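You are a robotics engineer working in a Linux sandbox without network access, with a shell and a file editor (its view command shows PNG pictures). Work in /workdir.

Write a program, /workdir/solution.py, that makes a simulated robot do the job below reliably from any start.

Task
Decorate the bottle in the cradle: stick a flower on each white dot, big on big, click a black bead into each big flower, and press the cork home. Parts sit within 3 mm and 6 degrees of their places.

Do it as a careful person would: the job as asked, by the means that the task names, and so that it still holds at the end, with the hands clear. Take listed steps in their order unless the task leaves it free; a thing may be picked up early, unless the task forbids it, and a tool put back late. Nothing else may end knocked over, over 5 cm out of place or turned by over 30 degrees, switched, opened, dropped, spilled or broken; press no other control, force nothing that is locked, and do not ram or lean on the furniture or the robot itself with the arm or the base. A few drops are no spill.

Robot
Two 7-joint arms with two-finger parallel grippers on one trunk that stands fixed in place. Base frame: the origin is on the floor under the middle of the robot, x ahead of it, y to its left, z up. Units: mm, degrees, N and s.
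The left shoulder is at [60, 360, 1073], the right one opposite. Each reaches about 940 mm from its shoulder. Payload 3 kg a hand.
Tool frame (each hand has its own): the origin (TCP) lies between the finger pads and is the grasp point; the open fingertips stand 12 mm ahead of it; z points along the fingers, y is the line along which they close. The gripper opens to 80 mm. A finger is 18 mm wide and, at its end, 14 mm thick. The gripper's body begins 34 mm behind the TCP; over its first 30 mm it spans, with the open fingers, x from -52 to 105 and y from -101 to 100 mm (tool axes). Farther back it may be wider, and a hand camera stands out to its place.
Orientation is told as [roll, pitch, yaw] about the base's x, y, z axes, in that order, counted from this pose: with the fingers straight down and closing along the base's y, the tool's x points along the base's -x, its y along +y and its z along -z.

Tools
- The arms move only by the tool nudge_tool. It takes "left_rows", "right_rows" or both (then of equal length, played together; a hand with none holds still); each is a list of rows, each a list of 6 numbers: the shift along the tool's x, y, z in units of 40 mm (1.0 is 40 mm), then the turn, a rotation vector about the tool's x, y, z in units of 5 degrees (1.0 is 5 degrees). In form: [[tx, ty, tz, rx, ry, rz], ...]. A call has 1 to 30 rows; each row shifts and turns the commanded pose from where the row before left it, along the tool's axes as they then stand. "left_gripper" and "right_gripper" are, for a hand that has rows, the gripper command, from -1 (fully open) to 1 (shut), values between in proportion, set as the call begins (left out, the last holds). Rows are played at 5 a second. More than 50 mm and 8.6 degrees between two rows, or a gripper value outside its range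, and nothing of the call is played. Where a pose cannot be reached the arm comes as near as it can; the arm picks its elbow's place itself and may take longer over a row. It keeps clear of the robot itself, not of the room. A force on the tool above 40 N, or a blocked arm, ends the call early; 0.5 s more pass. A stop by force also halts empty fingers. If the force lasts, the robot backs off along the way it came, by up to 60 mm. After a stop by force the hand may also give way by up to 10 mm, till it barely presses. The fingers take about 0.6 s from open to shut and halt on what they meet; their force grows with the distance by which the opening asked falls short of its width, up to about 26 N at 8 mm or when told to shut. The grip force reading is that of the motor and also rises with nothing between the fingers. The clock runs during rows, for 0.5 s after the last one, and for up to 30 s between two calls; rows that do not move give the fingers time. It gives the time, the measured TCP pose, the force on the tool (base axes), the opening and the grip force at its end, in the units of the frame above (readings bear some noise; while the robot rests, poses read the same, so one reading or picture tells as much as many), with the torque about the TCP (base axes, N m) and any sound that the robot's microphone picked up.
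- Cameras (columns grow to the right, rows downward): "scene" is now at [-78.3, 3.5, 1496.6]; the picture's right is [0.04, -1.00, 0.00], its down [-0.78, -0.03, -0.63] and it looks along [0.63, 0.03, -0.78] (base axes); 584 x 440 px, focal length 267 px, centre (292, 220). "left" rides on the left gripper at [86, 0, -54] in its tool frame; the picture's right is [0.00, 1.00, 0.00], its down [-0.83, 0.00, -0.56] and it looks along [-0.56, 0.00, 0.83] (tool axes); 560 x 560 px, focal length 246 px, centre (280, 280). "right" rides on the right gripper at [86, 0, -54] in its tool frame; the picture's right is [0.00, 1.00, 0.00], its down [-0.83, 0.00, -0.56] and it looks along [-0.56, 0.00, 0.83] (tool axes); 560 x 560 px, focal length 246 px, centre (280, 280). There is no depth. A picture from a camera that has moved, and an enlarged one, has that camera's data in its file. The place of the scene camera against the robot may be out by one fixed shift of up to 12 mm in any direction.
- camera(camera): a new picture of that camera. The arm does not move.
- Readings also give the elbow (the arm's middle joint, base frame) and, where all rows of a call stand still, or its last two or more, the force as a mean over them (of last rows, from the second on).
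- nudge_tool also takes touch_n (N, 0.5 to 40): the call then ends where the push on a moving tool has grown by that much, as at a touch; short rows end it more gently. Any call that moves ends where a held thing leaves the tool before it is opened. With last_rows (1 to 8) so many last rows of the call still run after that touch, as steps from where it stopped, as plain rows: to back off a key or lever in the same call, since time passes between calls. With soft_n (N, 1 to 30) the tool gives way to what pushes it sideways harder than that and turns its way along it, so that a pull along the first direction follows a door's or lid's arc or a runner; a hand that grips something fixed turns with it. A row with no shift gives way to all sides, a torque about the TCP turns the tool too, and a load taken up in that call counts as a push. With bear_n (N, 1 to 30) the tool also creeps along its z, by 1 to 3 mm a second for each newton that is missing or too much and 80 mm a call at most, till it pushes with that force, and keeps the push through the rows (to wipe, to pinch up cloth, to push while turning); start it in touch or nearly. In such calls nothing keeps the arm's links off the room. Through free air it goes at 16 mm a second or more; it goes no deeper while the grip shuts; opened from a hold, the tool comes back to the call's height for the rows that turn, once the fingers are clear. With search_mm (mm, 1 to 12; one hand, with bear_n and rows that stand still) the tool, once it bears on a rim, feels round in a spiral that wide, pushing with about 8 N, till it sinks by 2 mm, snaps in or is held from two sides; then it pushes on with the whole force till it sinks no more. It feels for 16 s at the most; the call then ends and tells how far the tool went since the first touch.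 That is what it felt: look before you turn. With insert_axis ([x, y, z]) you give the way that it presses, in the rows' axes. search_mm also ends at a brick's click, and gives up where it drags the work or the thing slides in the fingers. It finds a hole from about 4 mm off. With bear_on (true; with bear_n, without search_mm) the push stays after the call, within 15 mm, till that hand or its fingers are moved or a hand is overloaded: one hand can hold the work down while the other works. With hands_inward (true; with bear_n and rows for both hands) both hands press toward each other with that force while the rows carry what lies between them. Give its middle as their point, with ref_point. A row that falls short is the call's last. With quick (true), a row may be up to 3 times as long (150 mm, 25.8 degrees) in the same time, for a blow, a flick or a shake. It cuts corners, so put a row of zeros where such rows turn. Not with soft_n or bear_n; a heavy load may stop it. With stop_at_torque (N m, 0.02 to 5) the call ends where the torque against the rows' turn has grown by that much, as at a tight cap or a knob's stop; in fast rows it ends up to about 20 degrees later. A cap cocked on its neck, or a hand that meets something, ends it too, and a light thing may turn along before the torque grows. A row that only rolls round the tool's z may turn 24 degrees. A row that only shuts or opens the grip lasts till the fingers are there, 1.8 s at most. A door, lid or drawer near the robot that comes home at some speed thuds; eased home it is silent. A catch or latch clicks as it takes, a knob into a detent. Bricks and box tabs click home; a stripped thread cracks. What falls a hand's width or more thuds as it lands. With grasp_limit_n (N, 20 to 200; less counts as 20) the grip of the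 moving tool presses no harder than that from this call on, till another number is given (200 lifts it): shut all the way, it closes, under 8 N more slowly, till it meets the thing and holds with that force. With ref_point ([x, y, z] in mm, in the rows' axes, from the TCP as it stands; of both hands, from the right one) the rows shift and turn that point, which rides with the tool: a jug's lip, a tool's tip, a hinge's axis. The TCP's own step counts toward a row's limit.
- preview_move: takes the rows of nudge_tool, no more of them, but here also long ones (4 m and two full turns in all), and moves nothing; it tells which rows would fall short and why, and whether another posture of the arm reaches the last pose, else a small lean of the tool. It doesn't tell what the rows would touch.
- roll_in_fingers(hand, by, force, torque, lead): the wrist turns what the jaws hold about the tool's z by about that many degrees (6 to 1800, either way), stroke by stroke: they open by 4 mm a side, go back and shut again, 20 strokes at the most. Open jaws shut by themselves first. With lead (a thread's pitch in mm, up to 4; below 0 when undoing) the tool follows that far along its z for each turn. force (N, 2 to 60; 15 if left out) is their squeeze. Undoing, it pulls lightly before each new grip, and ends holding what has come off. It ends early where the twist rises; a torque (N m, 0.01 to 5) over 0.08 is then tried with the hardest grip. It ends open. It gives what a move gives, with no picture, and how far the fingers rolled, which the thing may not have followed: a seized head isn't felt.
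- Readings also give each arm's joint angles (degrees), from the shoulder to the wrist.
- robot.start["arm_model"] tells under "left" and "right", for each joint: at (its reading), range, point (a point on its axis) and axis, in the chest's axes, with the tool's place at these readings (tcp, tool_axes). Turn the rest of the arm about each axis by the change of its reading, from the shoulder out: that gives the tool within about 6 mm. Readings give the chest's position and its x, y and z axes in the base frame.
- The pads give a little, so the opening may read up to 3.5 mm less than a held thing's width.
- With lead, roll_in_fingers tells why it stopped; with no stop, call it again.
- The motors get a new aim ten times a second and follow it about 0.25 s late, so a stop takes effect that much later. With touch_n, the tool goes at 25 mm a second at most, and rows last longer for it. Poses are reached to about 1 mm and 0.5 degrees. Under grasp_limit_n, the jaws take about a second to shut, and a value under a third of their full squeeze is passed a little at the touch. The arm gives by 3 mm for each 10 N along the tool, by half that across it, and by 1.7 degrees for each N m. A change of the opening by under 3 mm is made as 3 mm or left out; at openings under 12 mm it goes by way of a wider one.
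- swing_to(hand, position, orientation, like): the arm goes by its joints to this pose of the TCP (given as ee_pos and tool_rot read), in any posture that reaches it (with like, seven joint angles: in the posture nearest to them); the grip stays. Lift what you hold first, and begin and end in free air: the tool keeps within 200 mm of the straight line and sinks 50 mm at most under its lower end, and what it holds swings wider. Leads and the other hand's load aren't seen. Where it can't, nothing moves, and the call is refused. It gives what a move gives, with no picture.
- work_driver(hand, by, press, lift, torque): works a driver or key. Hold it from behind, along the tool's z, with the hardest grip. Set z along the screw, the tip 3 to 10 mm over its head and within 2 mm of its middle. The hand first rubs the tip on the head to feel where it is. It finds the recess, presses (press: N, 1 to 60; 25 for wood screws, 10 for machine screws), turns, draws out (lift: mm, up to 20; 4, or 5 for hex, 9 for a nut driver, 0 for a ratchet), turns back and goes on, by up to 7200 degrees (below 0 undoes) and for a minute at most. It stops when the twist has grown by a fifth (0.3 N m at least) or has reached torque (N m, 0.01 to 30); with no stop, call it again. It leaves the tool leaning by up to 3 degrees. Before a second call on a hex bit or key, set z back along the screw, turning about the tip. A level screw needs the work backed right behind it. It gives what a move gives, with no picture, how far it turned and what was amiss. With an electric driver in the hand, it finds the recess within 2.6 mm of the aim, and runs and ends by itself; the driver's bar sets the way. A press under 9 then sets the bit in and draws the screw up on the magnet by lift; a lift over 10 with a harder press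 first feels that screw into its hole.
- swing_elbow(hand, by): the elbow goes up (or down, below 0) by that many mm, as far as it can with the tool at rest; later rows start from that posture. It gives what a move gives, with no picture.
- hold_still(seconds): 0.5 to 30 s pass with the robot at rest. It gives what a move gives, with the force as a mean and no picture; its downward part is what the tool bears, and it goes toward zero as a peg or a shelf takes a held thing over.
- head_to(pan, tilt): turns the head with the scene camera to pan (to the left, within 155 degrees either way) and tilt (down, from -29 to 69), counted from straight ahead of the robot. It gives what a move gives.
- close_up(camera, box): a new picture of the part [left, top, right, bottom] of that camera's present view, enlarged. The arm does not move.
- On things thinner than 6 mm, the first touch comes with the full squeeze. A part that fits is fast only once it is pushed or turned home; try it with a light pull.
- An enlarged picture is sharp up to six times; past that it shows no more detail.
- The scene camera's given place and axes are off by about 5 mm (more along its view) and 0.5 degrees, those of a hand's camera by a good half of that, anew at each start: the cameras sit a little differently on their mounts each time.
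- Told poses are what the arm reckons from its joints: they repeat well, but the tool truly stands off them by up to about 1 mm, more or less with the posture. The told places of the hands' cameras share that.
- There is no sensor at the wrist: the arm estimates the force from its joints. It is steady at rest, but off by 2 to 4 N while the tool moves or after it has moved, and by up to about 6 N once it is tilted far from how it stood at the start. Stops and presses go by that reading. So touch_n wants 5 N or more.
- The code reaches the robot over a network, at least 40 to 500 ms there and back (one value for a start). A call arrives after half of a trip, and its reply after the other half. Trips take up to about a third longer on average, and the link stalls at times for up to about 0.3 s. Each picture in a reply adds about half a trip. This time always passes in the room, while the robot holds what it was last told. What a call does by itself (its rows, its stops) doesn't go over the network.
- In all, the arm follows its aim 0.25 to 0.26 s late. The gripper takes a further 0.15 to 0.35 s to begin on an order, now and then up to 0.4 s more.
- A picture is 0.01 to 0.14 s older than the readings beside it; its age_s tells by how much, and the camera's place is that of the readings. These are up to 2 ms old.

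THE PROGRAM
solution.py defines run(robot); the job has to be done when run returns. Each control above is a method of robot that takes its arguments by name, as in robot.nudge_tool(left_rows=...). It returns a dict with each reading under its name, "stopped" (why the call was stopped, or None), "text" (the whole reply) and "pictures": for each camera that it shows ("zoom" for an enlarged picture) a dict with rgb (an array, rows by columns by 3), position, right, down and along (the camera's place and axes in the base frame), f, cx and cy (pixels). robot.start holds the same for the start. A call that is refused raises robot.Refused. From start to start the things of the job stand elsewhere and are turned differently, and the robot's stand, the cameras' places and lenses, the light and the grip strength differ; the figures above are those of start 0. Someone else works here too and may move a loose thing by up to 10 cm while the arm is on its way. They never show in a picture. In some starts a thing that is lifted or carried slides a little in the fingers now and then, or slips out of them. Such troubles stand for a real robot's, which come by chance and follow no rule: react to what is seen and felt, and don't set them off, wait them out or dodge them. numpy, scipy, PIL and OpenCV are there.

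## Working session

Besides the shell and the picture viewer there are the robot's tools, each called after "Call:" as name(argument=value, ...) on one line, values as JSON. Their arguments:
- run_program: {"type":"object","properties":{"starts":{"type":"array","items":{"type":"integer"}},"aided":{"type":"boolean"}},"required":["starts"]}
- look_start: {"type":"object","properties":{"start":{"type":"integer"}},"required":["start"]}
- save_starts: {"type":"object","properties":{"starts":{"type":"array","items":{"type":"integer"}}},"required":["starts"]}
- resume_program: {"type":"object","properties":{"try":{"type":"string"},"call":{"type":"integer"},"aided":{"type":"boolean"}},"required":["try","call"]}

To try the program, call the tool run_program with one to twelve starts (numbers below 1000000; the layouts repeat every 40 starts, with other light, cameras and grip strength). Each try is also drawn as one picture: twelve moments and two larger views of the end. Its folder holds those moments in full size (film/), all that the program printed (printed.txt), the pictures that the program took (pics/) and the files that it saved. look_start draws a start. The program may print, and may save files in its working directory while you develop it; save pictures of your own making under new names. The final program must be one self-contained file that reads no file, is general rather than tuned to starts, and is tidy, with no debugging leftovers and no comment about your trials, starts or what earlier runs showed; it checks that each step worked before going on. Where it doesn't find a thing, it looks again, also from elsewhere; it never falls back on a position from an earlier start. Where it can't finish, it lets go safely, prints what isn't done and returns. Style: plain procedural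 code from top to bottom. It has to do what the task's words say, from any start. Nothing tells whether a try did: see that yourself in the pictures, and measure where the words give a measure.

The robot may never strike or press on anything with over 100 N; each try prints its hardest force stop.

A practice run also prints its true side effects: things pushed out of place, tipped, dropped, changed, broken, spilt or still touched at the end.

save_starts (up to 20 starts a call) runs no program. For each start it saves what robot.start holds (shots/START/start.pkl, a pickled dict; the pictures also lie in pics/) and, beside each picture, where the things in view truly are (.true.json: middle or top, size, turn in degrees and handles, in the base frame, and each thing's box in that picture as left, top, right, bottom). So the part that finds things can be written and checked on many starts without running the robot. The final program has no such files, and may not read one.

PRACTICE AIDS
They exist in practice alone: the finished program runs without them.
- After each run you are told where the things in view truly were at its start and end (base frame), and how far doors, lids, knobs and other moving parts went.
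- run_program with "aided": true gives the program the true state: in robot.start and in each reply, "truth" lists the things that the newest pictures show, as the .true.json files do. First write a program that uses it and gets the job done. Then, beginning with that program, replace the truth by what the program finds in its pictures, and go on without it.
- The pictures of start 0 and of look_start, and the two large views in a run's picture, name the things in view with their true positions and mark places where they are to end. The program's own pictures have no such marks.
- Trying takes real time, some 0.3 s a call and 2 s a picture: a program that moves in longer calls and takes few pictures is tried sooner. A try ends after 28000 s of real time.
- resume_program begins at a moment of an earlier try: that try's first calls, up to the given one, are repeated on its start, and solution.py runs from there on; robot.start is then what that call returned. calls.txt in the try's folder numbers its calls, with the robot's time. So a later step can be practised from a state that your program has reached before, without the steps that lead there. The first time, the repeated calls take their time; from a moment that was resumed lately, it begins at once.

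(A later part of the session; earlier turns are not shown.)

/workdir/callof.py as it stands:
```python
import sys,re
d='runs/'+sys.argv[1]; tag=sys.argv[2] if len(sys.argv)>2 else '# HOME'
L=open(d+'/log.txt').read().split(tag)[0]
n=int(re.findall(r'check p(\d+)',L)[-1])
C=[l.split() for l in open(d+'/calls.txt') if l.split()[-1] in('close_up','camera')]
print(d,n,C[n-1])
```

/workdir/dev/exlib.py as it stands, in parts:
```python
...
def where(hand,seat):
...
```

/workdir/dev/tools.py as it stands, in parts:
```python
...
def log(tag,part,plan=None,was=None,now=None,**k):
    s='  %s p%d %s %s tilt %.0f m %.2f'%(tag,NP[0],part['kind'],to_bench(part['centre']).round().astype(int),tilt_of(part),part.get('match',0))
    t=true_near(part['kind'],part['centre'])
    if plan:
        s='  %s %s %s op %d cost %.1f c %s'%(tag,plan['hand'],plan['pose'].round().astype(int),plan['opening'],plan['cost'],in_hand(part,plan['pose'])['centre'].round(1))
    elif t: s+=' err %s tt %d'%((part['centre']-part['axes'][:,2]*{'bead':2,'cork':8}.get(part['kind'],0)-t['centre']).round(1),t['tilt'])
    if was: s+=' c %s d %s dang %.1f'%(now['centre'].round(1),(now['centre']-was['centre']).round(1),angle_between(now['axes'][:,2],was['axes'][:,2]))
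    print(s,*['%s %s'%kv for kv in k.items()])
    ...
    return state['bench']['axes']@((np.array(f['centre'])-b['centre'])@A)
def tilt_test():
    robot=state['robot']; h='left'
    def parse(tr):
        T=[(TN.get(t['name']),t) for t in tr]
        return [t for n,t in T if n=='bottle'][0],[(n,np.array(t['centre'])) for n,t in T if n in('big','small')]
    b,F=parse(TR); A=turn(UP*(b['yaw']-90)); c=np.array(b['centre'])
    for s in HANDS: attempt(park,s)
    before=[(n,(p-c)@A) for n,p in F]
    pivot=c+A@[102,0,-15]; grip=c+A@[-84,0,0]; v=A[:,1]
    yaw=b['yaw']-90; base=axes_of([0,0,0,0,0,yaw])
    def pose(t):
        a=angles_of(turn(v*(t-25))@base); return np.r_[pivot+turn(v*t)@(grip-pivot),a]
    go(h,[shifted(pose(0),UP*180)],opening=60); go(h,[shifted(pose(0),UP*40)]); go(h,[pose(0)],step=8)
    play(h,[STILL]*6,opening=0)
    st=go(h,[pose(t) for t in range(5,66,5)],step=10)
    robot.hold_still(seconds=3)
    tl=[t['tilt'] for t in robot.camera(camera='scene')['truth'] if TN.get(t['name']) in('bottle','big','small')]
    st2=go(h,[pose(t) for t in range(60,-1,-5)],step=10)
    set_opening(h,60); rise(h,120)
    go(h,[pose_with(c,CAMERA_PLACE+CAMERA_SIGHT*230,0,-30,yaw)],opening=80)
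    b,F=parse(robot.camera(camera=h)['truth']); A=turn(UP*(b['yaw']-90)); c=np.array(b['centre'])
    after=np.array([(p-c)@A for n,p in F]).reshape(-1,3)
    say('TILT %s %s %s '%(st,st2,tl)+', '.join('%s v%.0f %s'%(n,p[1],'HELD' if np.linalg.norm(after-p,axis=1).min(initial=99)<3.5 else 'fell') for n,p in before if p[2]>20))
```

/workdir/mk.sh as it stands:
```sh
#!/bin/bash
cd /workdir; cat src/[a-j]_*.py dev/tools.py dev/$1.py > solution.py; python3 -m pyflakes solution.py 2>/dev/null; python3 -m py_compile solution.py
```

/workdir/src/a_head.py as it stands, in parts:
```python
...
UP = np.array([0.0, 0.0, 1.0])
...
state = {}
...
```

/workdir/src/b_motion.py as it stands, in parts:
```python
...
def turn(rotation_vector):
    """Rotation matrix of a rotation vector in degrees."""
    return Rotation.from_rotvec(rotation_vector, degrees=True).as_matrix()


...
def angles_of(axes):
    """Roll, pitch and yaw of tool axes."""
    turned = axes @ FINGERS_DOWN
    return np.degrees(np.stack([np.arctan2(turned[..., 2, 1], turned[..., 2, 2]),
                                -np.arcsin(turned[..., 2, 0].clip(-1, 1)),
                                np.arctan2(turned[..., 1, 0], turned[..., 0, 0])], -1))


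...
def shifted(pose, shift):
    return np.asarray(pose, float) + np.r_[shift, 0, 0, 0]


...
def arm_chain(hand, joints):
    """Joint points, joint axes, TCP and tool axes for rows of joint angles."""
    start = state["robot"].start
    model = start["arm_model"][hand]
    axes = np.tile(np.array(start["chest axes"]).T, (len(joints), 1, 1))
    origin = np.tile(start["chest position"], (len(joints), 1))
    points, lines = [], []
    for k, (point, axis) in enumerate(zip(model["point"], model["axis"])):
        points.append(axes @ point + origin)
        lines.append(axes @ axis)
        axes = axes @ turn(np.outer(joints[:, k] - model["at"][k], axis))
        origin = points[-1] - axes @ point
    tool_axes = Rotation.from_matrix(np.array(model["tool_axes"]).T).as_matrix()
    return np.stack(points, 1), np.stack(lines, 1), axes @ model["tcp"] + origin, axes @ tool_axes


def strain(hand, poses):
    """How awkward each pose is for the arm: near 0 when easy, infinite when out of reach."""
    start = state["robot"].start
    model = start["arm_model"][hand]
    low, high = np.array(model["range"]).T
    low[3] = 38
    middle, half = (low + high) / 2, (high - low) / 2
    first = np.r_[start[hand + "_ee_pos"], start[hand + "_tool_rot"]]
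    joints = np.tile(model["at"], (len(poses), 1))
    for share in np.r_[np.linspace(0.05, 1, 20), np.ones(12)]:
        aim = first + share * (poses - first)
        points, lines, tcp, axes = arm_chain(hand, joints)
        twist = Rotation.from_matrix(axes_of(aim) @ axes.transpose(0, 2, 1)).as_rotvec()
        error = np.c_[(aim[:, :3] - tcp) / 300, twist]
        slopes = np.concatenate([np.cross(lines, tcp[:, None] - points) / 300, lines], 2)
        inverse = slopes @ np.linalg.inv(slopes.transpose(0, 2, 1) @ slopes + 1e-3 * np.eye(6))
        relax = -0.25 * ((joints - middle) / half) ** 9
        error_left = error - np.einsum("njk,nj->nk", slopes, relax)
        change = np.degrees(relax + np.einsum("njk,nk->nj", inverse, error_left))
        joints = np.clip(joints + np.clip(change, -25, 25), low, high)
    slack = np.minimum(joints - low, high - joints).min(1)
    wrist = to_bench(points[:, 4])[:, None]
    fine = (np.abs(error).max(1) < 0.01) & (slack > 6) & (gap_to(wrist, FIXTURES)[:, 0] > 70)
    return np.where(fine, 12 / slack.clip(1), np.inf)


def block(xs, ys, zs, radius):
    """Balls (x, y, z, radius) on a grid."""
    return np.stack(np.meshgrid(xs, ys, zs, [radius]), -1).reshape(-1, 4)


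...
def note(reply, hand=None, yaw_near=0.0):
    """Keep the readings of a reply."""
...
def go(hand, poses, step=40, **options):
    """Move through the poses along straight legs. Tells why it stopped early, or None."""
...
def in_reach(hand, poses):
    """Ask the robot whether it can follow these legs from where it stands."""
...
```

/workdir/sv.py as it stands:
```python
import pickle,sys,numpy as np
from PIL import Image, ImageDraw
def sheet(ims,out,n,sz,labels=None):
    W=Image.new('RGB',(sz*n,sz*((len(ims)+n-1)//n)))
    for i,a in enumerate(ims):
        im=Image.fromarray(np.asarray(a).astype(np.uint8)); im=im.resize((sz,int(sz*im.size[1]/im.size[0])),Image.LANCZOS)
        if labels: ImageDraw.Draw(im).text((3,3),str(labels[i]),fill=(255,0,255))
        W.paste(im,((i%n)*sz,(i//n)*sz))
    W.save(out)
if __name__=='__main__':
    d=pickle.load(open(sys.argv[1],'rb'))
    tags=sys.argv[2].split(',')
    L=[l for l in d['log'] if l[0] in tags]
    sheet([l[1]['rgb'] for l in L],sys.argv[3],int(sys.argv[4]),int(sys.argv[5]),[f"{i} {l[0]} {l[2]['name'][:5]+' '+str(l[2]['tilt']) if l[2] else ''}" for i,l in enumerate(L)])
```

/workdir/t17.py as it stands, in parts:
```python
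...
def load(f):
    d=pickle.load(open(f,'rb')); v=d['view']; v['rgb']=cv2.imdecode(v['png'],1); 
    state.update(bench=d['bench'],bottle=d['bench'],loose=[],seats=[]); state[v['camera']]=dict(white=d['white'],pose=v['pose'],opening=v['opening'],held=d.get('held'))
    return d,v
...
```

View /workdir/runs/038_start38/film.png

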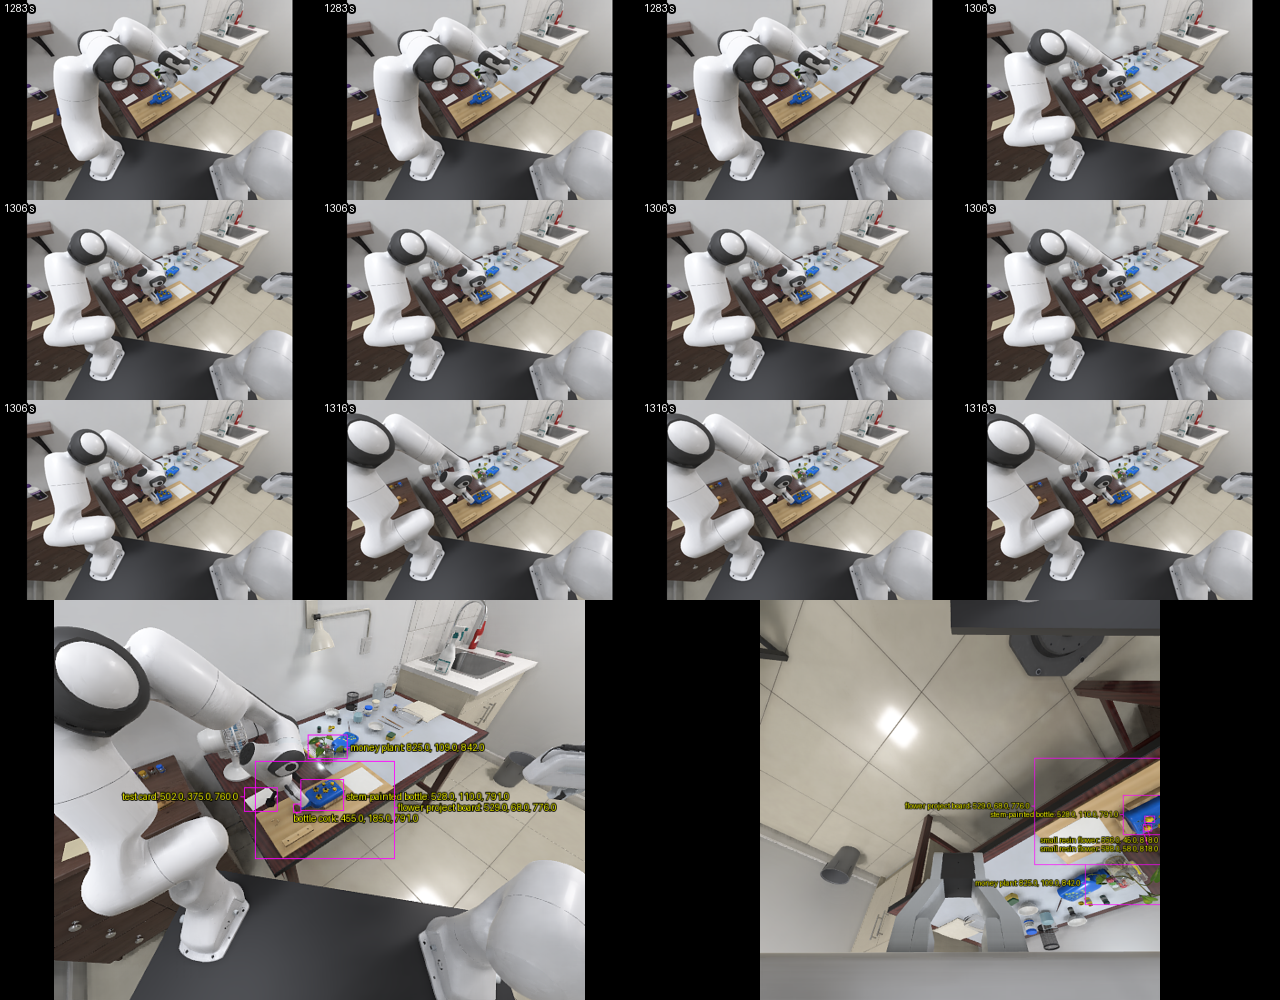

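```bash
cd /workdir; cat runs/038*/calls.txt | tail -17; ls runs/038*/pics; python3 - <<'EOF'
s=open('dev/tools.py').read()
s=s.replace("    st=go(h,[pose(t) for t in range(5,66,5)],step=10)\n","    print(state[h]['opening'],state[h]['pose'].round(),pose(0).round())\n    for t in range(10,71,10):\n        st=go(h,[pose(t-5),pose(t)],step=5); print(t,st,state[h]['opening'],state[h]['pose'].round(),pose(t).round(),state[h]['force'])\n")
open('dev/tools.py','w').write(s)
EOF
./mk.sh ex22
```

```text
917 1283.0 s close_up
918 1284.3 s hold_still
919 1284.5 s preview_move
920 1289.2 s nudge_tool
921 1292.3 s nudge_tool
922 1294.6 s nudge_tool
923 1296.8 s nudge_tool
924 1299.3 s nudge_tool
925 1302.3 s nudge_tool
926 1306.0 s hold_still
927 1306.2 s camera
928 1307.1 s nudge_tool
929 1308.6 s nudge_tool
930 1310.5 s nudge_tool
931 1313.6 s nudge_tool
932 1315.1 s nudge_tool
933 1315.4 s camera
978_zoom.json
978_zoom.png
988_scene.json
988_scene.png
994_left.json
994_left.png
```

Call:
resume_program(try="036_start38", call=917, aided=true)

```text
start 38: the program ran to its end; ended at 1324 s after 24 calls; force stops 0; side effects: none; picture: runs/039_start38/film.png
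truly, at the start (base frame, mm): big resin flower middle [730.0, -151.0, 772.0], turned 141.0 degrees; big resin flower middle [445.0, -1.0, 773.0], turned -132.0 degrees; big resin flower middle [480.0, 43.0, 773.0], turned -36.0 degrees; small resin flower middle [660.0, -53.0, 775.0], turned 32.0 degrees; small resin flower middle [600.0, 3.0, 773.0], turned -63.0 degrees; small resin flower middle [579.0, -105.0, 773.0], turned 156.0 degrees; centre bead middle [407.0, 333.0, 775.0], turned -64.0 degrees; centre bead middle [428.0, 200.0, 775.0], turned -40.0 degrees; centre bead middle [481.0, -35.0, 775.0], turned -40.0 degrees; bottle cork middle [373.0, 269.0, 785.0], turned -134.0 degrees; test card middle [502.0, 375.0, 760.0], turned -40.0 degrees; stem-painted bottle middle [525.0, 112.0, 791.0], turned 45.0 degrees; fan vanes middle [680.0, 510.0, 959.0], turned to 0.0 degrees (shut 0.0, open 180.0); flower project board middle [523.0, 71.0, 776.0], turned -45.0 degrees; banding wheel plate middle [749.0, 340.0, 809.0], turned to -0.0 degrees (shut 0.0, open 180.0); fan middle [653.0, 554.0, 909.0], turned 31.0 degrees
truly, at the end (base frame, mm): big resin flower middle [542.0, 86.0, 818.0], turned 148.0 degrees; big resin flower middle [539.0, 130.0, 818.0], turned -130.0 degrees; big resin flower middle [500.0, 109.0, 818.0], turned -32.0 degrees; small resin flower middle [555.0, 49.0, 818.0], turned 31.0 degrees; small resin flower middle [576.0, 101.0, 818.0], turned -29.0 degrees; small resin flower middle [586.0, 64.0, 818.0], turned -171.0 degrees; centre bead middle [500.0, 109.0, 825.0], turned -78.0 degrees; centre bead middle [539.0, 130.0, 825.0], turned 57.0 degrees; centre bead middle [542.0, 86.0, 825.0], turned -170.0 degrees; bottle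 cork middle [450.0, 187.0, 791.0], turned -135.0 degrees; stem-painted bottle middle [525.0, 114.0, 791.0], turned 45.0 degrees; flower project board middle [530.0, 67.0, 776.0], turned -45.0 degrees; test card middle [502.0, 375.0, 760.0], turned -40.0 degrees; banding wheel plate middle [749.0, 340.0, 809.0], turned to -0.0 degrees (shut 0.0, open 180.0); banding wheel middle [749.0, 340.0, 777.0], turned -45.0 degrees; money plant middle [825.0, 109.0, 842.0], turned -45.0 degrees
truly, parts that move: fan vanes turns from 0 (shut) to 180 (open) degrees: 0 at the start, 0 to 0 on the way, 0 at the end; banding wheel plate turns from 0 (shut) to 180 (open) degrees: -0 at the start, -0 to -0 on the way, -0 at the end; ink pad lid turns from 0 (shut) to 150 (open) degrees: -0 at the start, -0 to -0 on the way, -0 at the end
```

```bash
cd /workdir; cat runs/039*/log.txt | tail
```

```text
36.3 [471. 168. 791.   0. -25. -46.] [471. 168. 791.  -0. -25. -46.]
10 None 36.3 [473. 164. 822.  -0. -15. -46.] [474. 165. 823.   0. -15. -46.] [-3.8  3.5 -3.2]
20 None 36.3 [477. 162. 838.  -0. -11. -46.] [482. 157. 854.   0.  -5. -46.] [-2.2  2.9 -2.7]
30 None 36.3 [477. 164. 839.  -0. -11. -46.] [493. 145. 882.  -0.   5. -46.] [ 0.1  1.  -3.2]
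40 None 36.3 [477. 163. 840.  -0. -11. -46.] [508. 130. 907.  -0.  15. -46.] [ 0.5  1.1 -3.8]
50 None 36.3 [476. 164. 841.  -0. -11. -46.] [525. 112. 928.   0.  25. -46.] [ 0.   0.9 -3.5]
60 None 36.3 [476. 165. 843.  -0. -10. -46.] [544.  92. 945.  -0.  35. -46.] [-0.1  1.5 -3.9]
70 None 36.3 [475. 166. 845.  -0. -10. -46.] [565.  70. 956.  -0.  45. -46.] [ 0.9  1.1 -4.3]
# TILT None None [18, 18, 18, 18, 18, 18, 72] big v-8 HELD, big v22 HELD, big v-21 HELD, small v-25 HELD, small v27 HELD, small v7 HELD
```

```bash
cd /workdir; python3 - <<'EOF'
s=open('dev/tools.py').read()
s=s.replace("angles_of(turn(v*(t-25))@base)","angles_of(turn(v*(t*0.5-10))@base)")
s=s.replace("    for t in range(10,71,10):","    in_reach(h,[pose(t) for t in range(10,71,10)]); print(WHY[-1], robot.hold_still(seconds=0.5)['left_joint angles'])\n    for t in range(10,71,10):")
s=s.replace("    go(h,[shifted(pose(0),UP*180)],opening=60)","    robot.swing_to(hand=h,position=shifted(pose(0),UP*220)[:3].tolist(),orientation=pose(0)[3:].tolist(),like=robot_like); note(robot.hold_still(seconds=0.5))\n    go(h,[shifted(pose(0),UP*180)],opening=60)")
s=s.replace("def tilt_test():","robot_like=[9.5,-4,7,119,0,65,16]\ndef tilt_test():")
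open('dev/tools.py','w').write(s)
EOF
./mk.sh ex22
```

```text
(no output)
```

Call:
resume_program(try="036_start38", call=917, aided=true)

```text
start 38: the program ran to its end; ended at 1334 s after 25 calls; force stops 2, the hardest at 48 N; side effects: none; picture: runs/040_start38/film.png
truly, at the start (base frame, mm): big resin flower middle [730.0, -151.0, 772.0], turned 141.0 degrees; big resin flower middle [445.0, -1.0, 773.0], turned -132.0 degrees; big resin flower middle [480.0, 43.0, 773.0], turned -36.0 degrees; small resin flower middle [660.0, -53.0, 775.0], turned 32.0 degrees; small resin flower middle [600.0, 3.0, 773.0], turned -63.0 degrees; small resin flower middle [579.0, -105.0, 773.0], turned 156.0 degrees; centre bead middle [407.0, 333.0, 775.0], turned -64.0 degrees; centre bead middle [428.0, 200.0, 775.0], turned -40.0 degrees; centre bead middle [481.0, -35.0, 775.0], turned -40.0 degrees; bottle cork middle [373.0, 269.0, 785.0], turned -134.0 degrees; test card middle [502.0, 375.0, 760.0], turned -40.0 degrees; stem-painted bottle middle [525.0, 112.0, 791.0], turned 45.0 degrees; fan vanes middle [680.0, 510.0, 959.0], turned to 0.0 degrees (shut 0.0, open 180.0); flower project board middle [523.0, 71.0, 776.0], turned -45.0 degrees; banding wheel plate middle [749.0, 340.0, 809.0], turned to -0.0 degrees (shut 0.0, open 180.0); fan middle [653.0, 554.0, 909.0], turned 31.0 degrees
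truly, at the end (base frame, mm): big resin flower middle [548.0, 84.0, 818.0], turned 149.0 degrees; big resin flower middle [545.0, 128.0, 818.0], turned -129.0 degrees; big resin flower middle [506.0, 106.0, 818.0], turned -32.0 degrees; small resin flower middle [561.0, 47.0, 818.0], turned 32.0 degrees; small resin flower middle [582.0, 99.0, 818.0], turned -29.0 degrees; small resin flower middle [593.0, 62.0, 818.0], turned -171.0 degrees; centre bead middle [506.0, 106.0, 825.0], turned -77.0 degrees; centre bead middle [545.0, 128.0, 825.0], turned 58.0 degrees; centre bead middle [548.0, 84.0, 825.0], turned -169.0 degrees; bottle cork middle [455.0, 184.0, 791.0], turned -134.0 degrees; stem-painted bottle middle [531.0, 112.0, 791.0], turned 46.0 degrees; flower project board middle [540.0, 59.0, 776.0], turned -45.0 degrees; test card middle [502.0, 375.0, 760.0], turned -40.0 degrees; banding wheel plate middle [749.0, 340.0, 809.0], turned to -0.0 degrees (shut 0.0, open 180.0); banding wheel middle [749.0, 340.0, 777.0], turned -45.0 degrees; money plant middle [825.0, 109.0, 842.0], turned -45.0 degrees
truly, parts that move: fan vanes turns from 0 (shut) to 180 (open) degrees: 0 at the start, 0 to 0 on the way, 0 at the end; banding wheel plate turns from 0 (shut) to 180 (open) degrees: -0 at the start, -0 to -0 on the way, -0 at the end; ink pad lid turns from 0 (shut) to 150 (open) degrees: -0 at the start, -0 to -0 on the way, -0 at the end
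```

```bash
cd /workdir; cat runs/040*/log.txt | tail -12
```

```text
every row is in reach [38.8, 20.0, -6.6, 146.4, 48.5, 6.1, -60.8]
10 None 36.0 [472. 166. 822.   0.  -5. -46.] [474. 165. 823.   0.  -5. -46.] [-6.9  7.3 -2. ]
20 None 36.0 [482. 156. 854.   0.   0. -46.] [482. 157. 854.   0.  -0. -46.] [-6.3  4.8  0.5]
30 None 36.3 [494. 146. 883.  -0.   5. -46.] [493. 145. 882.  -0.   5. -46.] [-6.1  6.1  0.7]
40 None 36.3 [508. 131. 908.   0.  10. -46.] [508. 130. 907.  -0.  10. -46.] [-8.1  6.   5.4]
50 None 36.6 [524. 114. 932.   0.  15. -46.] [525. 112. 928.  -0.  15. -46.] [-12.   13.5  15. ]
   STOP stopped in row 8 (left hand): the force on the tool passed its limit at 40 N (the readings are from after the stop); the commanded pose is now the measured one
60 stopped in row 8 (left hand): the force on the tool passed its limit at 40 N (the readings are from after the stop); the commanded pose is now the measured one 36.6 [539. 100. 947.   0.  20. -46.] [544.  92. 945.  -0.  20. -46.] [-3.3  3.   4. ]
70 None 38.1 [564.  74. 964.   0.  27. -46.] [565.  70. 956.   0.  25. -46.] [-9.6 12.3 20.8]
   STOP stopped in row 4 (left hand): the force on the tool passed its limit at 48 N (the readings are from after the stop); the commanded pose is now the measured one
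   SOUND heard: thud thud
# TILT None stopped in row 4 (left hand): the force on the tool passed its limit at 48 N (the readings are from after the stop); the commanded pose is now the measured one [69, 69, 69, 69, 69, 69, 21] big v-8 HELD, big v22 HELD, big v-21 HELD, small v-25 HELD, small v27 HELD, small v7 HELD
```

```bash
cd /workdir; python3 - <<'EOF'
s=open('dev/tools.py').read()
s=s.replace("return np.r_[pivot+turn(v*t)@(grip-pivot),a]","return np.r_[pivot+turn(v*t)@(grip-pivot)+UP*0.2*t,a]")
s=s.replace("    in_reach(h,[pose(t) for t in range(10,71,10)]); print(WHY[-1], robot.hold_still(seconds=0.5)['left_joint angles'])\n","")
s=s.replace("for t in range(10,71,10):\n","for t in range(10,61,10):\n").replace("range(60,-1,-5)","range(55,-1,-5)")
open('dev/tools.py','w').write(s)
EOF
./mk.sh ex22; grep -m1 released runs/036_start38/log.txt; python3 - <<'EOF'
import re
d='/workdir/runs/036_start38'
n=int(re.findall(r'released p(\d+)',open(d+'/log.txt').read())[0])
C=[l.split() for l in open(d+'/calls.txt') if l.split()[-1] in('close_up','camera')]
print(C[n-1])
EOF
```

```text
  released p27 big [-14 -21  26] tilt 1 m 0.84 err [ 0.3 -0.2 -0.2] tt 0 miss [ 0.6  0.2 -0. ]
['94', '140.3', 's', 'close_up']
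```

Call:
resume_program(try="036_start38", call=94, aided=true)

```text
start 38: the program ran to its end; ended at 192 s after 22 calls; force stops 0; side effects: none; picture: runs/041_start38/film.png
truly, at the start (base frame, mm): big resin flower middle [730.0, -151.0, 772.0], turned 141.0 degrees; big resin flower middle [445.0, -1.0, 773.0], turned -132.0 degrees; big resin flower middle [480.0, 43.0, 773.0], turned -36.0 degrees; small resin flower middle [660.0, -53.0, 775.0], turned 32.0 degrees; small resin flower middle [600.0, 3.0, 773.0], turned -63.0 degrees; small resin flower middle [579.0, -105.0, 773.0], turned 156.0 degrees; centre bead middle [407.0, 333.0, 775.0], turned -64.0 degrees; centre bead middle [428.0, 200.0, 775.0], turned -40.0 degrees; centre bead middle [481.0, -35.0, 775.0], turned -40.0 degrees; bottle cork middle [373.0, 269.0, 785.0], turned -134.0 degrees; test card middle [502.0, 375.0, 760.0], turned -40.0 degrees; stem-painted bottle middle [525.0, 112.0, 791.0], turned 45.0 degrees; fan vanes middle [680.0, 510.0, 959.0], turned to 0.0 degrees (shut 0.0, open 180.0); flower project board middle [523.0, 71.0, 776.0], turned -45.0 degrees; banding wheel plate middle [749.0, 340.0, 809.0], turned to -0.0 degrees (shut 0.0, open 180.0); fan middle [653.0, 554.0, 909.0], turned 31.0 degrees
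truly, at the end (base frame, mm): big resin flower middle [736.0, -158.0, 771.0], turned 148.0 degrees; big resin flower middle [449.0, -6.0, 773.0], turned -132.0 degrees; big resin flower middle [500.0, 106.0, 817.0], turned -33.0 degrees; small resin flower middle [664.0, -58.0, 775.0], turned 32.0 degrees; small resin flower middle [604.0, -2.0, 773.0], turned -63.0 degrees; small resin flower middle [583.0, -110.0, 773.0], turned 156.0 degrees; centre bead middle [435.0, 193.0, 775.0], turned -47.0 degrees; centre bead middle [487.0, -42.0, 775.0], turned -47.0 degrees; bottle cork middle [377.0, 265.0, 785.0], turned -135.0 degrees; stem-painted bottle middle [525.0, 110.0, 791.0], turned 45.0 degrees; flower project board middle [527.0, 66.0, 776.0], turned -45.0 degrees; test card middle [502.0, 375.0, 760.0], turned -40.0 degrees; banding wheel plate middle [749.0, 340.0, 809.0], turned to -0.0 degrees (shut 0.0, open 180.0); banding wheel middle [749.0, 340.0, 777.0], turned -45.0 degrees; money plant middle [825.0, 109.0, 842.0], turned -45.0 degrees; plant jar middle [805.0, 109.0, 804.0], turned -45.0 degrees
truly, parts that move: fan vanes turns from 0 (shut) to 180 (open) degrees: 0 at the start, 0 to 0 on the way, 0 at the end; banding wheel plate turns from 0 (shut) to 180 (open) degrees: -0 at the start, -0 to -0 on the way, -0 at the end; ink pad lid turns from 0 (shut) to 150 (open) degrees: -0 at the start, -0 to -0 on the way, -0 at the end
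```

```bash
cd /workdir; cat runs/041*/log.txt | tail -12
```

```text
36.3 [466. 171. 791.  -0. -10. -45.] [466. 171. 791.  -0. -10. -45.]
10 None 36.3 [468. 169. 824.   0.  -5. -45.] [469. 168. 825.   0.  -5. -45.] [-1.1  5.7 -2.5]
20 None 36.3 [477. 160. 859.  -0.   0. -45.] [477. 160. 858.   0.  -0. -45.] [-7.6  8.   1.6]
30 None 36.3 [488. 149. 888.   0.   5. -45.] [489. 148. 888.  -0.   5. -45.] [-4.6  6.1  4.2]
40 None 36.3 [503. 134. 916.  -0.  10. -45.] [503. 134. 915.   0.  10. -45.] [-9.2  7.2  6.7]
50 None 36.6 [521. 116. 940.  -0.  15. -45.] [521. 116. 938.   0.  15. -45.] [-6.9  6.8  8.4]
60 None 36.6 [541.  96. 959.   0.  19. -45.] [541.  96. 957.  -0.  20. -45.] [-3.7  7.1 10.4]
# TILT None None [31, 0, 65, 0, 0, 0, 25] big v-21 HELD
```

```bash
cd /workdir; python3 callof.py 036_start1 "# off big"
```

```text
runs/036_start1 158 ['573', '699.7', 's', 'close_up']
```

```bash
cd /workdir; python3 callof.py 036_start24 "# off big"
```

```text
runs/036_start24 56 ['201', '274.6', 's', 'close_up']
```

Call:
resume_program(try="036_start24", call=201, aided=true)

```text
start 24: the program ran to its end; ended at 325 s after 22 calls; force stops 0; side effects: none; picture: runs/042_start24/film.png
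truly, at the start (base frame, mm): big resin flower middle [633.0, -155.0, 764.0], turned -21.0 degrees; big resin flower middle [583.0, 41.0, 774.0], turned -173.0 degrees; big resin flower middle [759.0, -91.0, 773.0], turned 60.0 degrees; small resin flower middle [587.0, 136.0, 773.0], turned -96.0 degrees; small resin flower middle [695.0, 75.0, 773.0], turned -150.0 degrees; small resin flower middle [712.0, -203.0, 764.0], turned 95.0 degrees; centre bead middle [562.0, 222.0, 775.0], turned -149.0 degrees; centre bead middle [710.0, 387.0, 775.0], turned -125.0 degrees; centre bead middle [543.0, 230.0, 768.0], turned 129.0 degrees; bottle cork middle [704.0, 426.0, 785.0], turned -180.0 degrees; stem-painted bottle middle [700.0, 207.0, 791.0], turned 0.0 degrees; flower project board middle [670.0, 180.0, 776.0], turned -90.0 degrees; test card middle [870.0, 410.0, 760.0], turned -85.0 degrees
truly, at the end (base frame, mm): big resin flower middle [633.0, -155.0, 764.0], turned -21.0 degrees; big resin flower middle [677.0, 219.0, 817.0], turned 166.0 degrees; big resin flower middle [724.0, 52.0, 774.0], turned -14.0 degrees; small resin flower middle [586.0, 125.0, 773.0], turned -96.0 degrees; small resin flower middle [694.0, 64.0, 773.0], turned -150.0 degrees; small resin flower middle [712.0, -203.0, 764.0], turned 95.0 degrees; centre bead middle [560.0, 210.0, 775.0], turned -99.0 degrees; centre bead middle [709.0, 375.0, 775.0], turned -74.0 degrees; centre bead middle [543.0, 230.0, 768.0], turned 130.0 degrees; bottle cork middle [703.0, 416.0, 785.0], turned -180.0 degrees; stem-painted bottle middle [698.0, 205.0, 791.0], turned 0.0 degrees; flower project board middle [669.0, 169.0, 776.0], turned -90.0 degrees; test card middle [870.0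, 410.0, 760.0], turned -85.0 degrees; banding wheel plate middle [1020.0, 210.0, 809.0], turned to -0.0 degrees (shut 0.0, open 180.0); banding wheel middle [1020.0, 210.0, 777.0], turned -90.0 degrees; money plant middle [911.0, -6.0, 842.0], turned -90.0 degrees
truly, parts that move: banding wheel plate turns from 0 (shut) to 180 (open) degrees: -0 at the start, -0 to -0 on the way, -0 at the end; fan vanes turns from 0 (shut) to 180 (open) degrees: 0 at the start, 0 to 0 on the way, 0 at the end
```

```bash
cd /workdir; cat runs/042*/log.txt | tail -3
```

```text
50 None 36.5 [701. 217. 940.   0.  16. -89.] [701. 216. 938.   0.  15. -89.] [ 0.  14.1 11.4]
60 None 36.5 [701. 186. 960.   0.  20. -89.] [701. 188. 957.  -0.  20. -89.] [-1.3 12.3 17.1]
# TILT None None [0, 66, 3, 0, 0, 0, 24] big v-21 HELD, big v21 fell
```

```bash
cd /workdir; grep -vE "^     push| seat |TRUE" runs/036_start31/log.txt | awk '/SEAT big \[ *-?[0-9]\. +2[0-9]/{x++} x>=1' | head -60 | sed 's/  */ /g; s/hand would fall short//; s/another posture of the arm reaches the last pose/OTHERPOSTURE/' | cut -c1-210
```

```text
SEAT big [-1. 23. 22.] try 0 t 233
 fit p58 big [ 317 -155 -20] tilt 31 m 0.67 err [-0.3 0.2 -0.2] tt 32
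 stage right [ 692 -258 777 0 30 180] op 33 cost 4.0 c [-1.4 0.3 7.4]
 hover p60 big [ 317 -155 -19] tilt 31 m 0.70 err [-0.3 0.4 -0.1] tt 32
 at grip [ 0.2 0.9 0.7 -0.2 0.3 -0.1]
 fit p62 big [ 121 -100 -17] tilt 1 m 0.89 err [-0.1 -0.8 0.3] tt 0
 plan left [748 -62 784 0 -25 -12] op 33 cost 5.3 c [ 2.9 -0.8 11.2]
 hover p64 big [ 120 -100 -17] tilt 0 m 0.85 err [ 0.6 -0.7 0.2] tt 0
 at grip [-0.5 -0.4 0.5 -0.4 0.3 0.2]
 x left 0 [748 -62 809 0 -25 -11] [891 52 851 0 -25 -18] left : row 3 (row 3: the arm is stretched; short by 7.0 mm and 0.0 degrees; OTHERPOSTURE)
 x left 90 [748 -62 809 0 -25 -11] [891 52 851 0 -25 -18] left : row 4 (row 4: the arm is stretched; short by 5.0 mm and 0.0 degrees; OTHERPOSTURE)
 x left 200 [748 -62 809 0 -25 -11] [891 52 851 0 -25 -18] left : row 5 (row 5: the arm is stretched; short by 5.0 mm and 0.0 degrees; OTHERPOSTURE)
 x left -100 [748 -62 809 0 -25 -11] [891 52 851 0 -25 -18] left : row 2, 3, 4, 5, 6 (row 2: the arm is stretched; short by 26.0 mm and 0.0 degrees; OTHERPOSTURE)
 x left 0 [748 -62 809 0 -25 -11] [891 50 851 0 -25 -24] left : row 3 (row 3: the arm is stretched; short by 6.0 mm and 0.0 degrees; OTHERPOSTURE)
 x left 90 [748 -62 809 0 -25 -11] [891 50 851 0 -25 -24] left : row 4 (row 4: the arm is stretched; short by 4.0 mm and 0.0 degrees; OTHERPOSTURE)
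 x left 200 [748 -62 809 0 -25 -11] [891 50 851 0 -25 -24] left : row 5 (row 5: the arm is stretched; short by 5.0 mm and 0.0 degrees; OTHERPOSTURE)
 x left -100 [748 -62 809 0 -25 -11] [891 50 851 0 -25 -24] left : row 2, 3, 4, 5, 6 (row 2: the arm is stretched; short by 26.0 mm and 0.0 degrees; OTHERPOSTURE)
 x left 0 [748 -62 809 0 -25 -11] [892 54 851 0 -25 -12] left : row 3 (row 3: the arm is stretched; short by 8.0 mm and 0.0 degrees; OTHERPOSTURE)
 x left 90 [748 -62 809 0 -25 -11] [892 54 851 0 -25 -12] left : row 4 (row 4: the arm is stretched; short by 5.0 mm and 0.0 degrees; OTHERPOSTURE)
 x left 200 [748 -62 809 0 -25 -11] [892 54 851 0 -25 -12] left : row 5 (row 5: the arm is stretched; short by 5.0 mm and 0.0 degrees; OTHERPOSTURE)
 x left -100 [748 -62 809 0 -25 -11] [892 54 851 0 -25 -12] left : row 2, 3, 4, 5, 6 (row 2: the arm is stretched; short by 26.0 mm and 0.0 degrees; OTHERPOSTURE)
 x left 0 [748 -62 809 0 -25 -11] [890 48 851 0 -25 -30] left : row 3 (row 3: the arm is stretched; short by 8.0 mm and 1.0 degrees; OTHERPOSTURE)
 x left 90 [748 -62 809 0 -25 -11] [890 48 851 0 -25 -30] left : row 4 (row 4: the arm is stretched; short by 5.0 mm and 0.0 degrees; OTHERPOSTURE)
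 x left 200 [748 -62 809 0 -25 -11] [890 48 851 0 -25 -30] left : row 5 (row 5: the arm is stretched; short by 5.0 mm and 0.0 degrees; OTHERPOSTURE)
 x left -100 [748 -62 809 0 -25 -11] [890 48 851 0 -25 -30] left : row 2, 3, 4, 5, 6 (row 2: the arm is stretched; short by 26.0 mm and 0.0 degrees; OTHERPOSTURE)
 x left 0 [748 -62 809 0 -25 -11] [892 56 851 0 -25 -6] left : row 3 (row 3: the arm is stretched; short by 8.0 mm and 0.0 degrees; OTHERPOSTURE)
 x left 90 [748 -62 809 0 -25 -11] [892 56 851 0 -25 -6] left : row 4 (row 4: the arm is stretched; short by 6.0 mm and 0.0 degrees; OTHERPOSTURE)
 x left 200 [748 -62 809 0 -25 -11] [892 56 851 0 -25 -6] left : row 5 (row 5: the arm is stretched; short by 6.0 mm and 0.0 degrees; OTHERPOSTURE)
 x left -100 [748 -62 809 0 -25 -11] [892 56 851 0 -25 -6] left : row 2, 3, 4, 5, 6 (row 2: the arm is stretched; short by 26.0 mm and 0.0 degrees; OTHERPOSTURE)
 x left 0 [748 -62 809 0 -25 -11] [889 47 851 0 -25 -36] left : row 3 (row 3: the arm is stretched; short by 9.0 mm and 1.0 degrees; OTHERPOSTURE)
 x left 90 [748 -62 809 0 -25 -11] [889 47 851 0 -25 -36] left : row 4 (row 4: the arm is stretched; short by 6.0 mm and 0.0 degrees; OTHERPOSTURE)
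 x left 200 [748 -62 809 0 -25 -11] [889 47 851 0 -25 -36] left : row 5 (row 5: the arm is stretched; short by 6.0 mm and 0.0 degrees; OTHERPOSTURE)
 x left -100 [748 -62 809 0 -25 -11] [889 47 851 0 -25 -36] left : row 2, 3, 4, 5, 6 (row 2: the arm is stretched; short by 26.0 mm and 0.0 degrees; OTHERPOSTURE)
 x left 0 [748 -62 809 0 -25 -11] [892 58 851 0 -25 0] left : row 3 (row 3: the arm is stretched; short by 12.0 mm and 1.0 degrees; OTHERPOSTURE)
 x left 90 [748 -62 809 0 -25 -11] [892 58 851 0 -25 0] left : row 4 (row 4: the arm is stretched; short by 7.0 mm and 0.0 degrees; OTHERPOSTURE)
 x left 200 [748 -62 809 0 -25 -11] [892 58 851 0 -25 0] left : row 5 (row 5: the arm is stretched; short by 8.0 mm and 0.0 degrees; OTHERPOSTURE)
 x left -100 [748 -62 809 0 -25 -11] [892 58 851 0 -25 0] left : row 2, 3, 4, 5, 6 (row 2: the arm is stretched; short by 26.0 mm and 0.0 degrees; OTHERPOSTURE)
 x left 0 [748 -62 809 0 -25 -11] [887 45 851 0 -25 -42] left : row 3 (row 3: the arm is stretched; short by 10.0 mm and 2.0 degrees; OTHERPOSTURE)
 x left 90 [748 -62 809 0 -25 -11] [887 45 851 0 -25 -42] left : row 5 (row 5: the arm is stretched; short by 7.0 mm and 0.0 degrees; OTHERPOSTURE)
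 x left 200 [748 -62 809 0 -25 -11] [887 45 851 0 -25 -42] left : row 6 (row 6: the arm is stretched; short by 8.0 mm and 0.0 degrees; OTHERPOSTURE)
 x left -100 [748 -62 809 0 -25 -11] [887 45 851 0 -25 -42] left : row 2, 3, 4, 5, 6 (row 2: the arm is stretched; short by 27.0 mm and 0.0 degrees; OTHERPOSTURE)
the left hand cannot bring the big flower to its place
# ! fill: the left hand cannot bring the big flower to its place
 check p65 [-1.5 -0.5 0. ] yaw -2.2 misfit 0.29 paint 0.99
SEAT big [-0. 22. 22.] try 1 t 346
 fit p68 big [ 121 -100 -17] tilt 1 m 0.86 err [0.6 0.1 0.3] tt 0
 plan left [748 -64 784 0 -25 16] op 33 cost 6.2 c [ 2.9 0.8 11.2]
 hover p70 big [ 120 -100 -17] tilt 0 m 0.87 err [1. 0.3 0.3] tt 0
 at grip [-0.1 -0.2 0.3 0. 0.2 0.1]
 x left 0 [748 -64 810 0 -25 16] [891 52 851 0 -25 -18] left : row 3 (row 3: the arm is stretched; short by 6.0 mm and 1.0 degrees; OTHERPOSTURE)
 x left 90 [748 -64 810 0 -25 16] [891 52 851 0 -25 -18] left : row 4 (row 4: the arm is stretched; short by 3.0 mm and 0.0 degrees; OTHERPOSTURE)
 x left 200 [748 -64 810 0 -25 16] [891 52 851 0 -25 -18] left : row 6 (row 6: the arm is stretched; short by 4.0 mm and 0.0 degrees; OTHERPOSTURE)
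 x left -100 [748 -64 810 0 -25 16] [891 52 851 0 -25 -18] left : row 2, 3, 4, 5, 6 (row 2: the arm is stretched; short by 48.0 mm and 0.0 degrees; OTHERPOSTURE)
 x left 0 [748 -64 810 0 -25 16] [891 50 851 0 -25 -24] left : row 3 (row 3: the arm is stretched; short by 6.0 mm and 1.0 degrees; OTHERPOSTURE)
 x left 90 [748 -64 810 0 -25 16] [891 50 851 0 -25 -24] left : row 4 (row 4: the arm is stretched; short by 3.0 mm and 0.0 degrees; OTHERPOSTURE)
 x left 200 [748 -64 810 0 -25 16] [891 50 851 0 -25 -24] left : row 6 (row 6: the arm is stretched; short by 4.0 mm and 0.0 degrees; OTHERPOSTURE)
 x left -100 [748 -64 810 0 -25 16] [891 50 851 0 -25 -24] left : row 2, 3, 4, 5, 6 (row 2: the arm is stretched; short by 48.0 mm and 0.0 degrees; OTHERPOSTURE)
 x left 0 [748 -64 810 0 -25 16] [892 54 851 0 -25 -12] left : row 3 (row 3: the arm is stretched; short by 8.0 mm and 1.0 degrees; OTHERPOSTURE)
 x left 90 [748 -64 810 0 -25 16] [892 54 851 0 -25 -12] left : row 4 (row 4: the arm is stretched; short by 4.0 mm and 0.0 degrees; OTHERPOSTURE)
 x left 200 [748 -64 810 0 -25 16] [892 54 851 0 -25 -12] left : row 6 (row 6: the arm is stretched; short by 5.0 mm and 0.0 degrees; OTHERPOSTURE)
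```

```bash
cd /workdir; cat lib.py | head -30; ls shots | tr '\n' ' '; cat > t22.py <<'EOF'
import pickle,re,glob,sys,numpy as np
src=''.join(open(f).read() for f in sorted(glob.glob('src/[a-j]_*.py')))
exec(src)
class R: pass
r=R(); r.start=pickle.load(open('shots/31/start.pkl','rb')); state['robot']=r
state['bench']={'centre':np.array([850,57,791.]),'axes':turn(UP*-90)}
m=r.start['arm_model']['left']; print(np.array(m['range']).T, m['at']); print(np.round(m['point'])); print(np.round(m['tcp']))
s2=src[src.index('def strain'):src.index('def block')].replace('def strain','def solve').replace('return np.where(fine, 12 / slack.clip(1), np.inf)','return joints,points,np.abs(error).max(1)')
exec(s2)
def show(hand,poses,tag):
    J,P,E=solve(hand,np.array(poses,float))
    for p,j,pp,e in zip(poses,J,P,E): print(tag,hand,np.round(p).astype(int),j.round().astype(int),'d46 %.0f %.0f'%(np.linalg.norm(pp[4]-pp[1]),np.linalg.norm(pp[6]-pp[1])),'%.3f'%e)
L=open('runs/036_start31/log.txt').read()
X=re.findall(r'x (left|right) 0 \[[^\]]*\] \[([^\]]*)\].*?\(row \d+: ([^;]*); short by ([\d.]+)',L)
print(len(X))
for h,g,why,by in X[::9]: show(h,[[float(x) for x in g.split()]],why[:18]+' '+by)
for h,g in re.findall(r'(?:plan|stage) (left|right) \[([^\]]*)\]',L)[::3]: show(h,[[float(x) for x in g.split()]],'plan')
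EOF
python3 t22.py
```

```text
import glob,pickle,sys
src=''.join(open(f).read() for f in sorted(glob.glob('/workdir/src/[a-z]_*.py')))
exec(compile(src,'src','exec'),globals())
from sv import sheet
TN={'big resin flower':'big','small resin flower':'small','centre bead':'bead','bottle cork':'cork'}
def surveys():
    return [(f.split('/')[-2],pickle.load(open(f,'rb'))) for f in sorted(glob.glob('/workdir/runs/*/survey.pkl'))]
0 1 10 11 12 13 14 15 16 17 18 19 2 20 21 22 23 24 25 26 27 28 29 3 30 31 32 33 34 35 36 37 38 39 4 5 6 7 8 9 [[-164.  -99. -164.    6. -164.  -33. -209.]
 [ 164.   99.  164.  174.  164.  179.  119.]] [2.77, -13.35, 6.17, 132.67, 1.63, 60.64, 7.98]
[[ 60. 360.   0.]
 [ 60. 360.   0.]
 [-13. 364. 308.]
 [ 66. 351. 326.]
 [438. 296. 210.]
 [438. 296. 210.]
 [525. 284. 103.]]
[525. 284.   3.]
80
the arm is stretch 1.0 right [778  31 933   0 -15  20] [ 24  52   8  64 -11  50  14] d46 681 793 0.000
the arm is stretch 9.0 left [889  47 851   0 -25 -36] [ 15  75  12  38  -4  44 -18] d46 716 842 0.357
the arm is stretch 14.0 left [892  58 851   0 -25   0] [ 22  74  -2  39 -10  44  27] d46 716 841 0.396
joint 1, 2 at its  86.0 right [860  33 850   0 -30  12] [28 78 -3 38 -9 39 21] d46 716 850 0.106
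the arm is stretch 4.0 right [841  10 850   0  50 186] [ 21  65   3  62 -74  15 -98] d46 686 808 0.000
the arm is stretch 11.0 left [896  10 851   0 -35  -6] [ 25  75  -5  40 -12  32  28] d46 716 850 0.430
the arm is stretch 9.0 right [849  -2 851   0  45 210] [   3   71   30   63  -58   11 -154] d46 684 811 0.000
the arm is stretch 6.0 left [896  11 850   0 -35  -6] [ 25  76  -5  40 -12  32  28] d46 716 850 0.422
the arm is stretch 1.0 right [830  73 862   3 -40  17] [ 29  67   0  58 -17  16  26] d46 693 831 0.000
plan left [749 -49 784   0 -15 -30] [ 23  63  12  68 -16  35   9] d46 673 799 0.000
plan left [748 -62 784   0 -25 -12] [ 29  61   3  73 -26  24  40] d46 661 793 0.000
plan right [ 835 -319  776    0  -30   34] [-16  60  22  85   3  14 -45] d46 628 763 0.000
plan left [749 -61 785   0 -35 -12] [ 35  61  -7  78 -35  10  54] d46 649 781 0.000
plan right [748 -61 785   0  45 168] [ 25  52  -2  89 -88  24 -64] d46 618 727 0.000
plan right [750 -63 784   0 -20 -21] [ 32  54  -9  85 -15  29  61] d46 628 753 0.000
plan left [758  39 784   0 -30  24] [ 36  56 -11  82 -32  28  81] d46 638 764 0.000
plan left [793 339 776   0  20 -83] [  4  59   3  70 -26  58 -62] d46 669 767 0.000
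plan right [824 -14 828   0 -35  31] [ 15  61  11  73 -12  12  -2] d46 661 799 0.000
```

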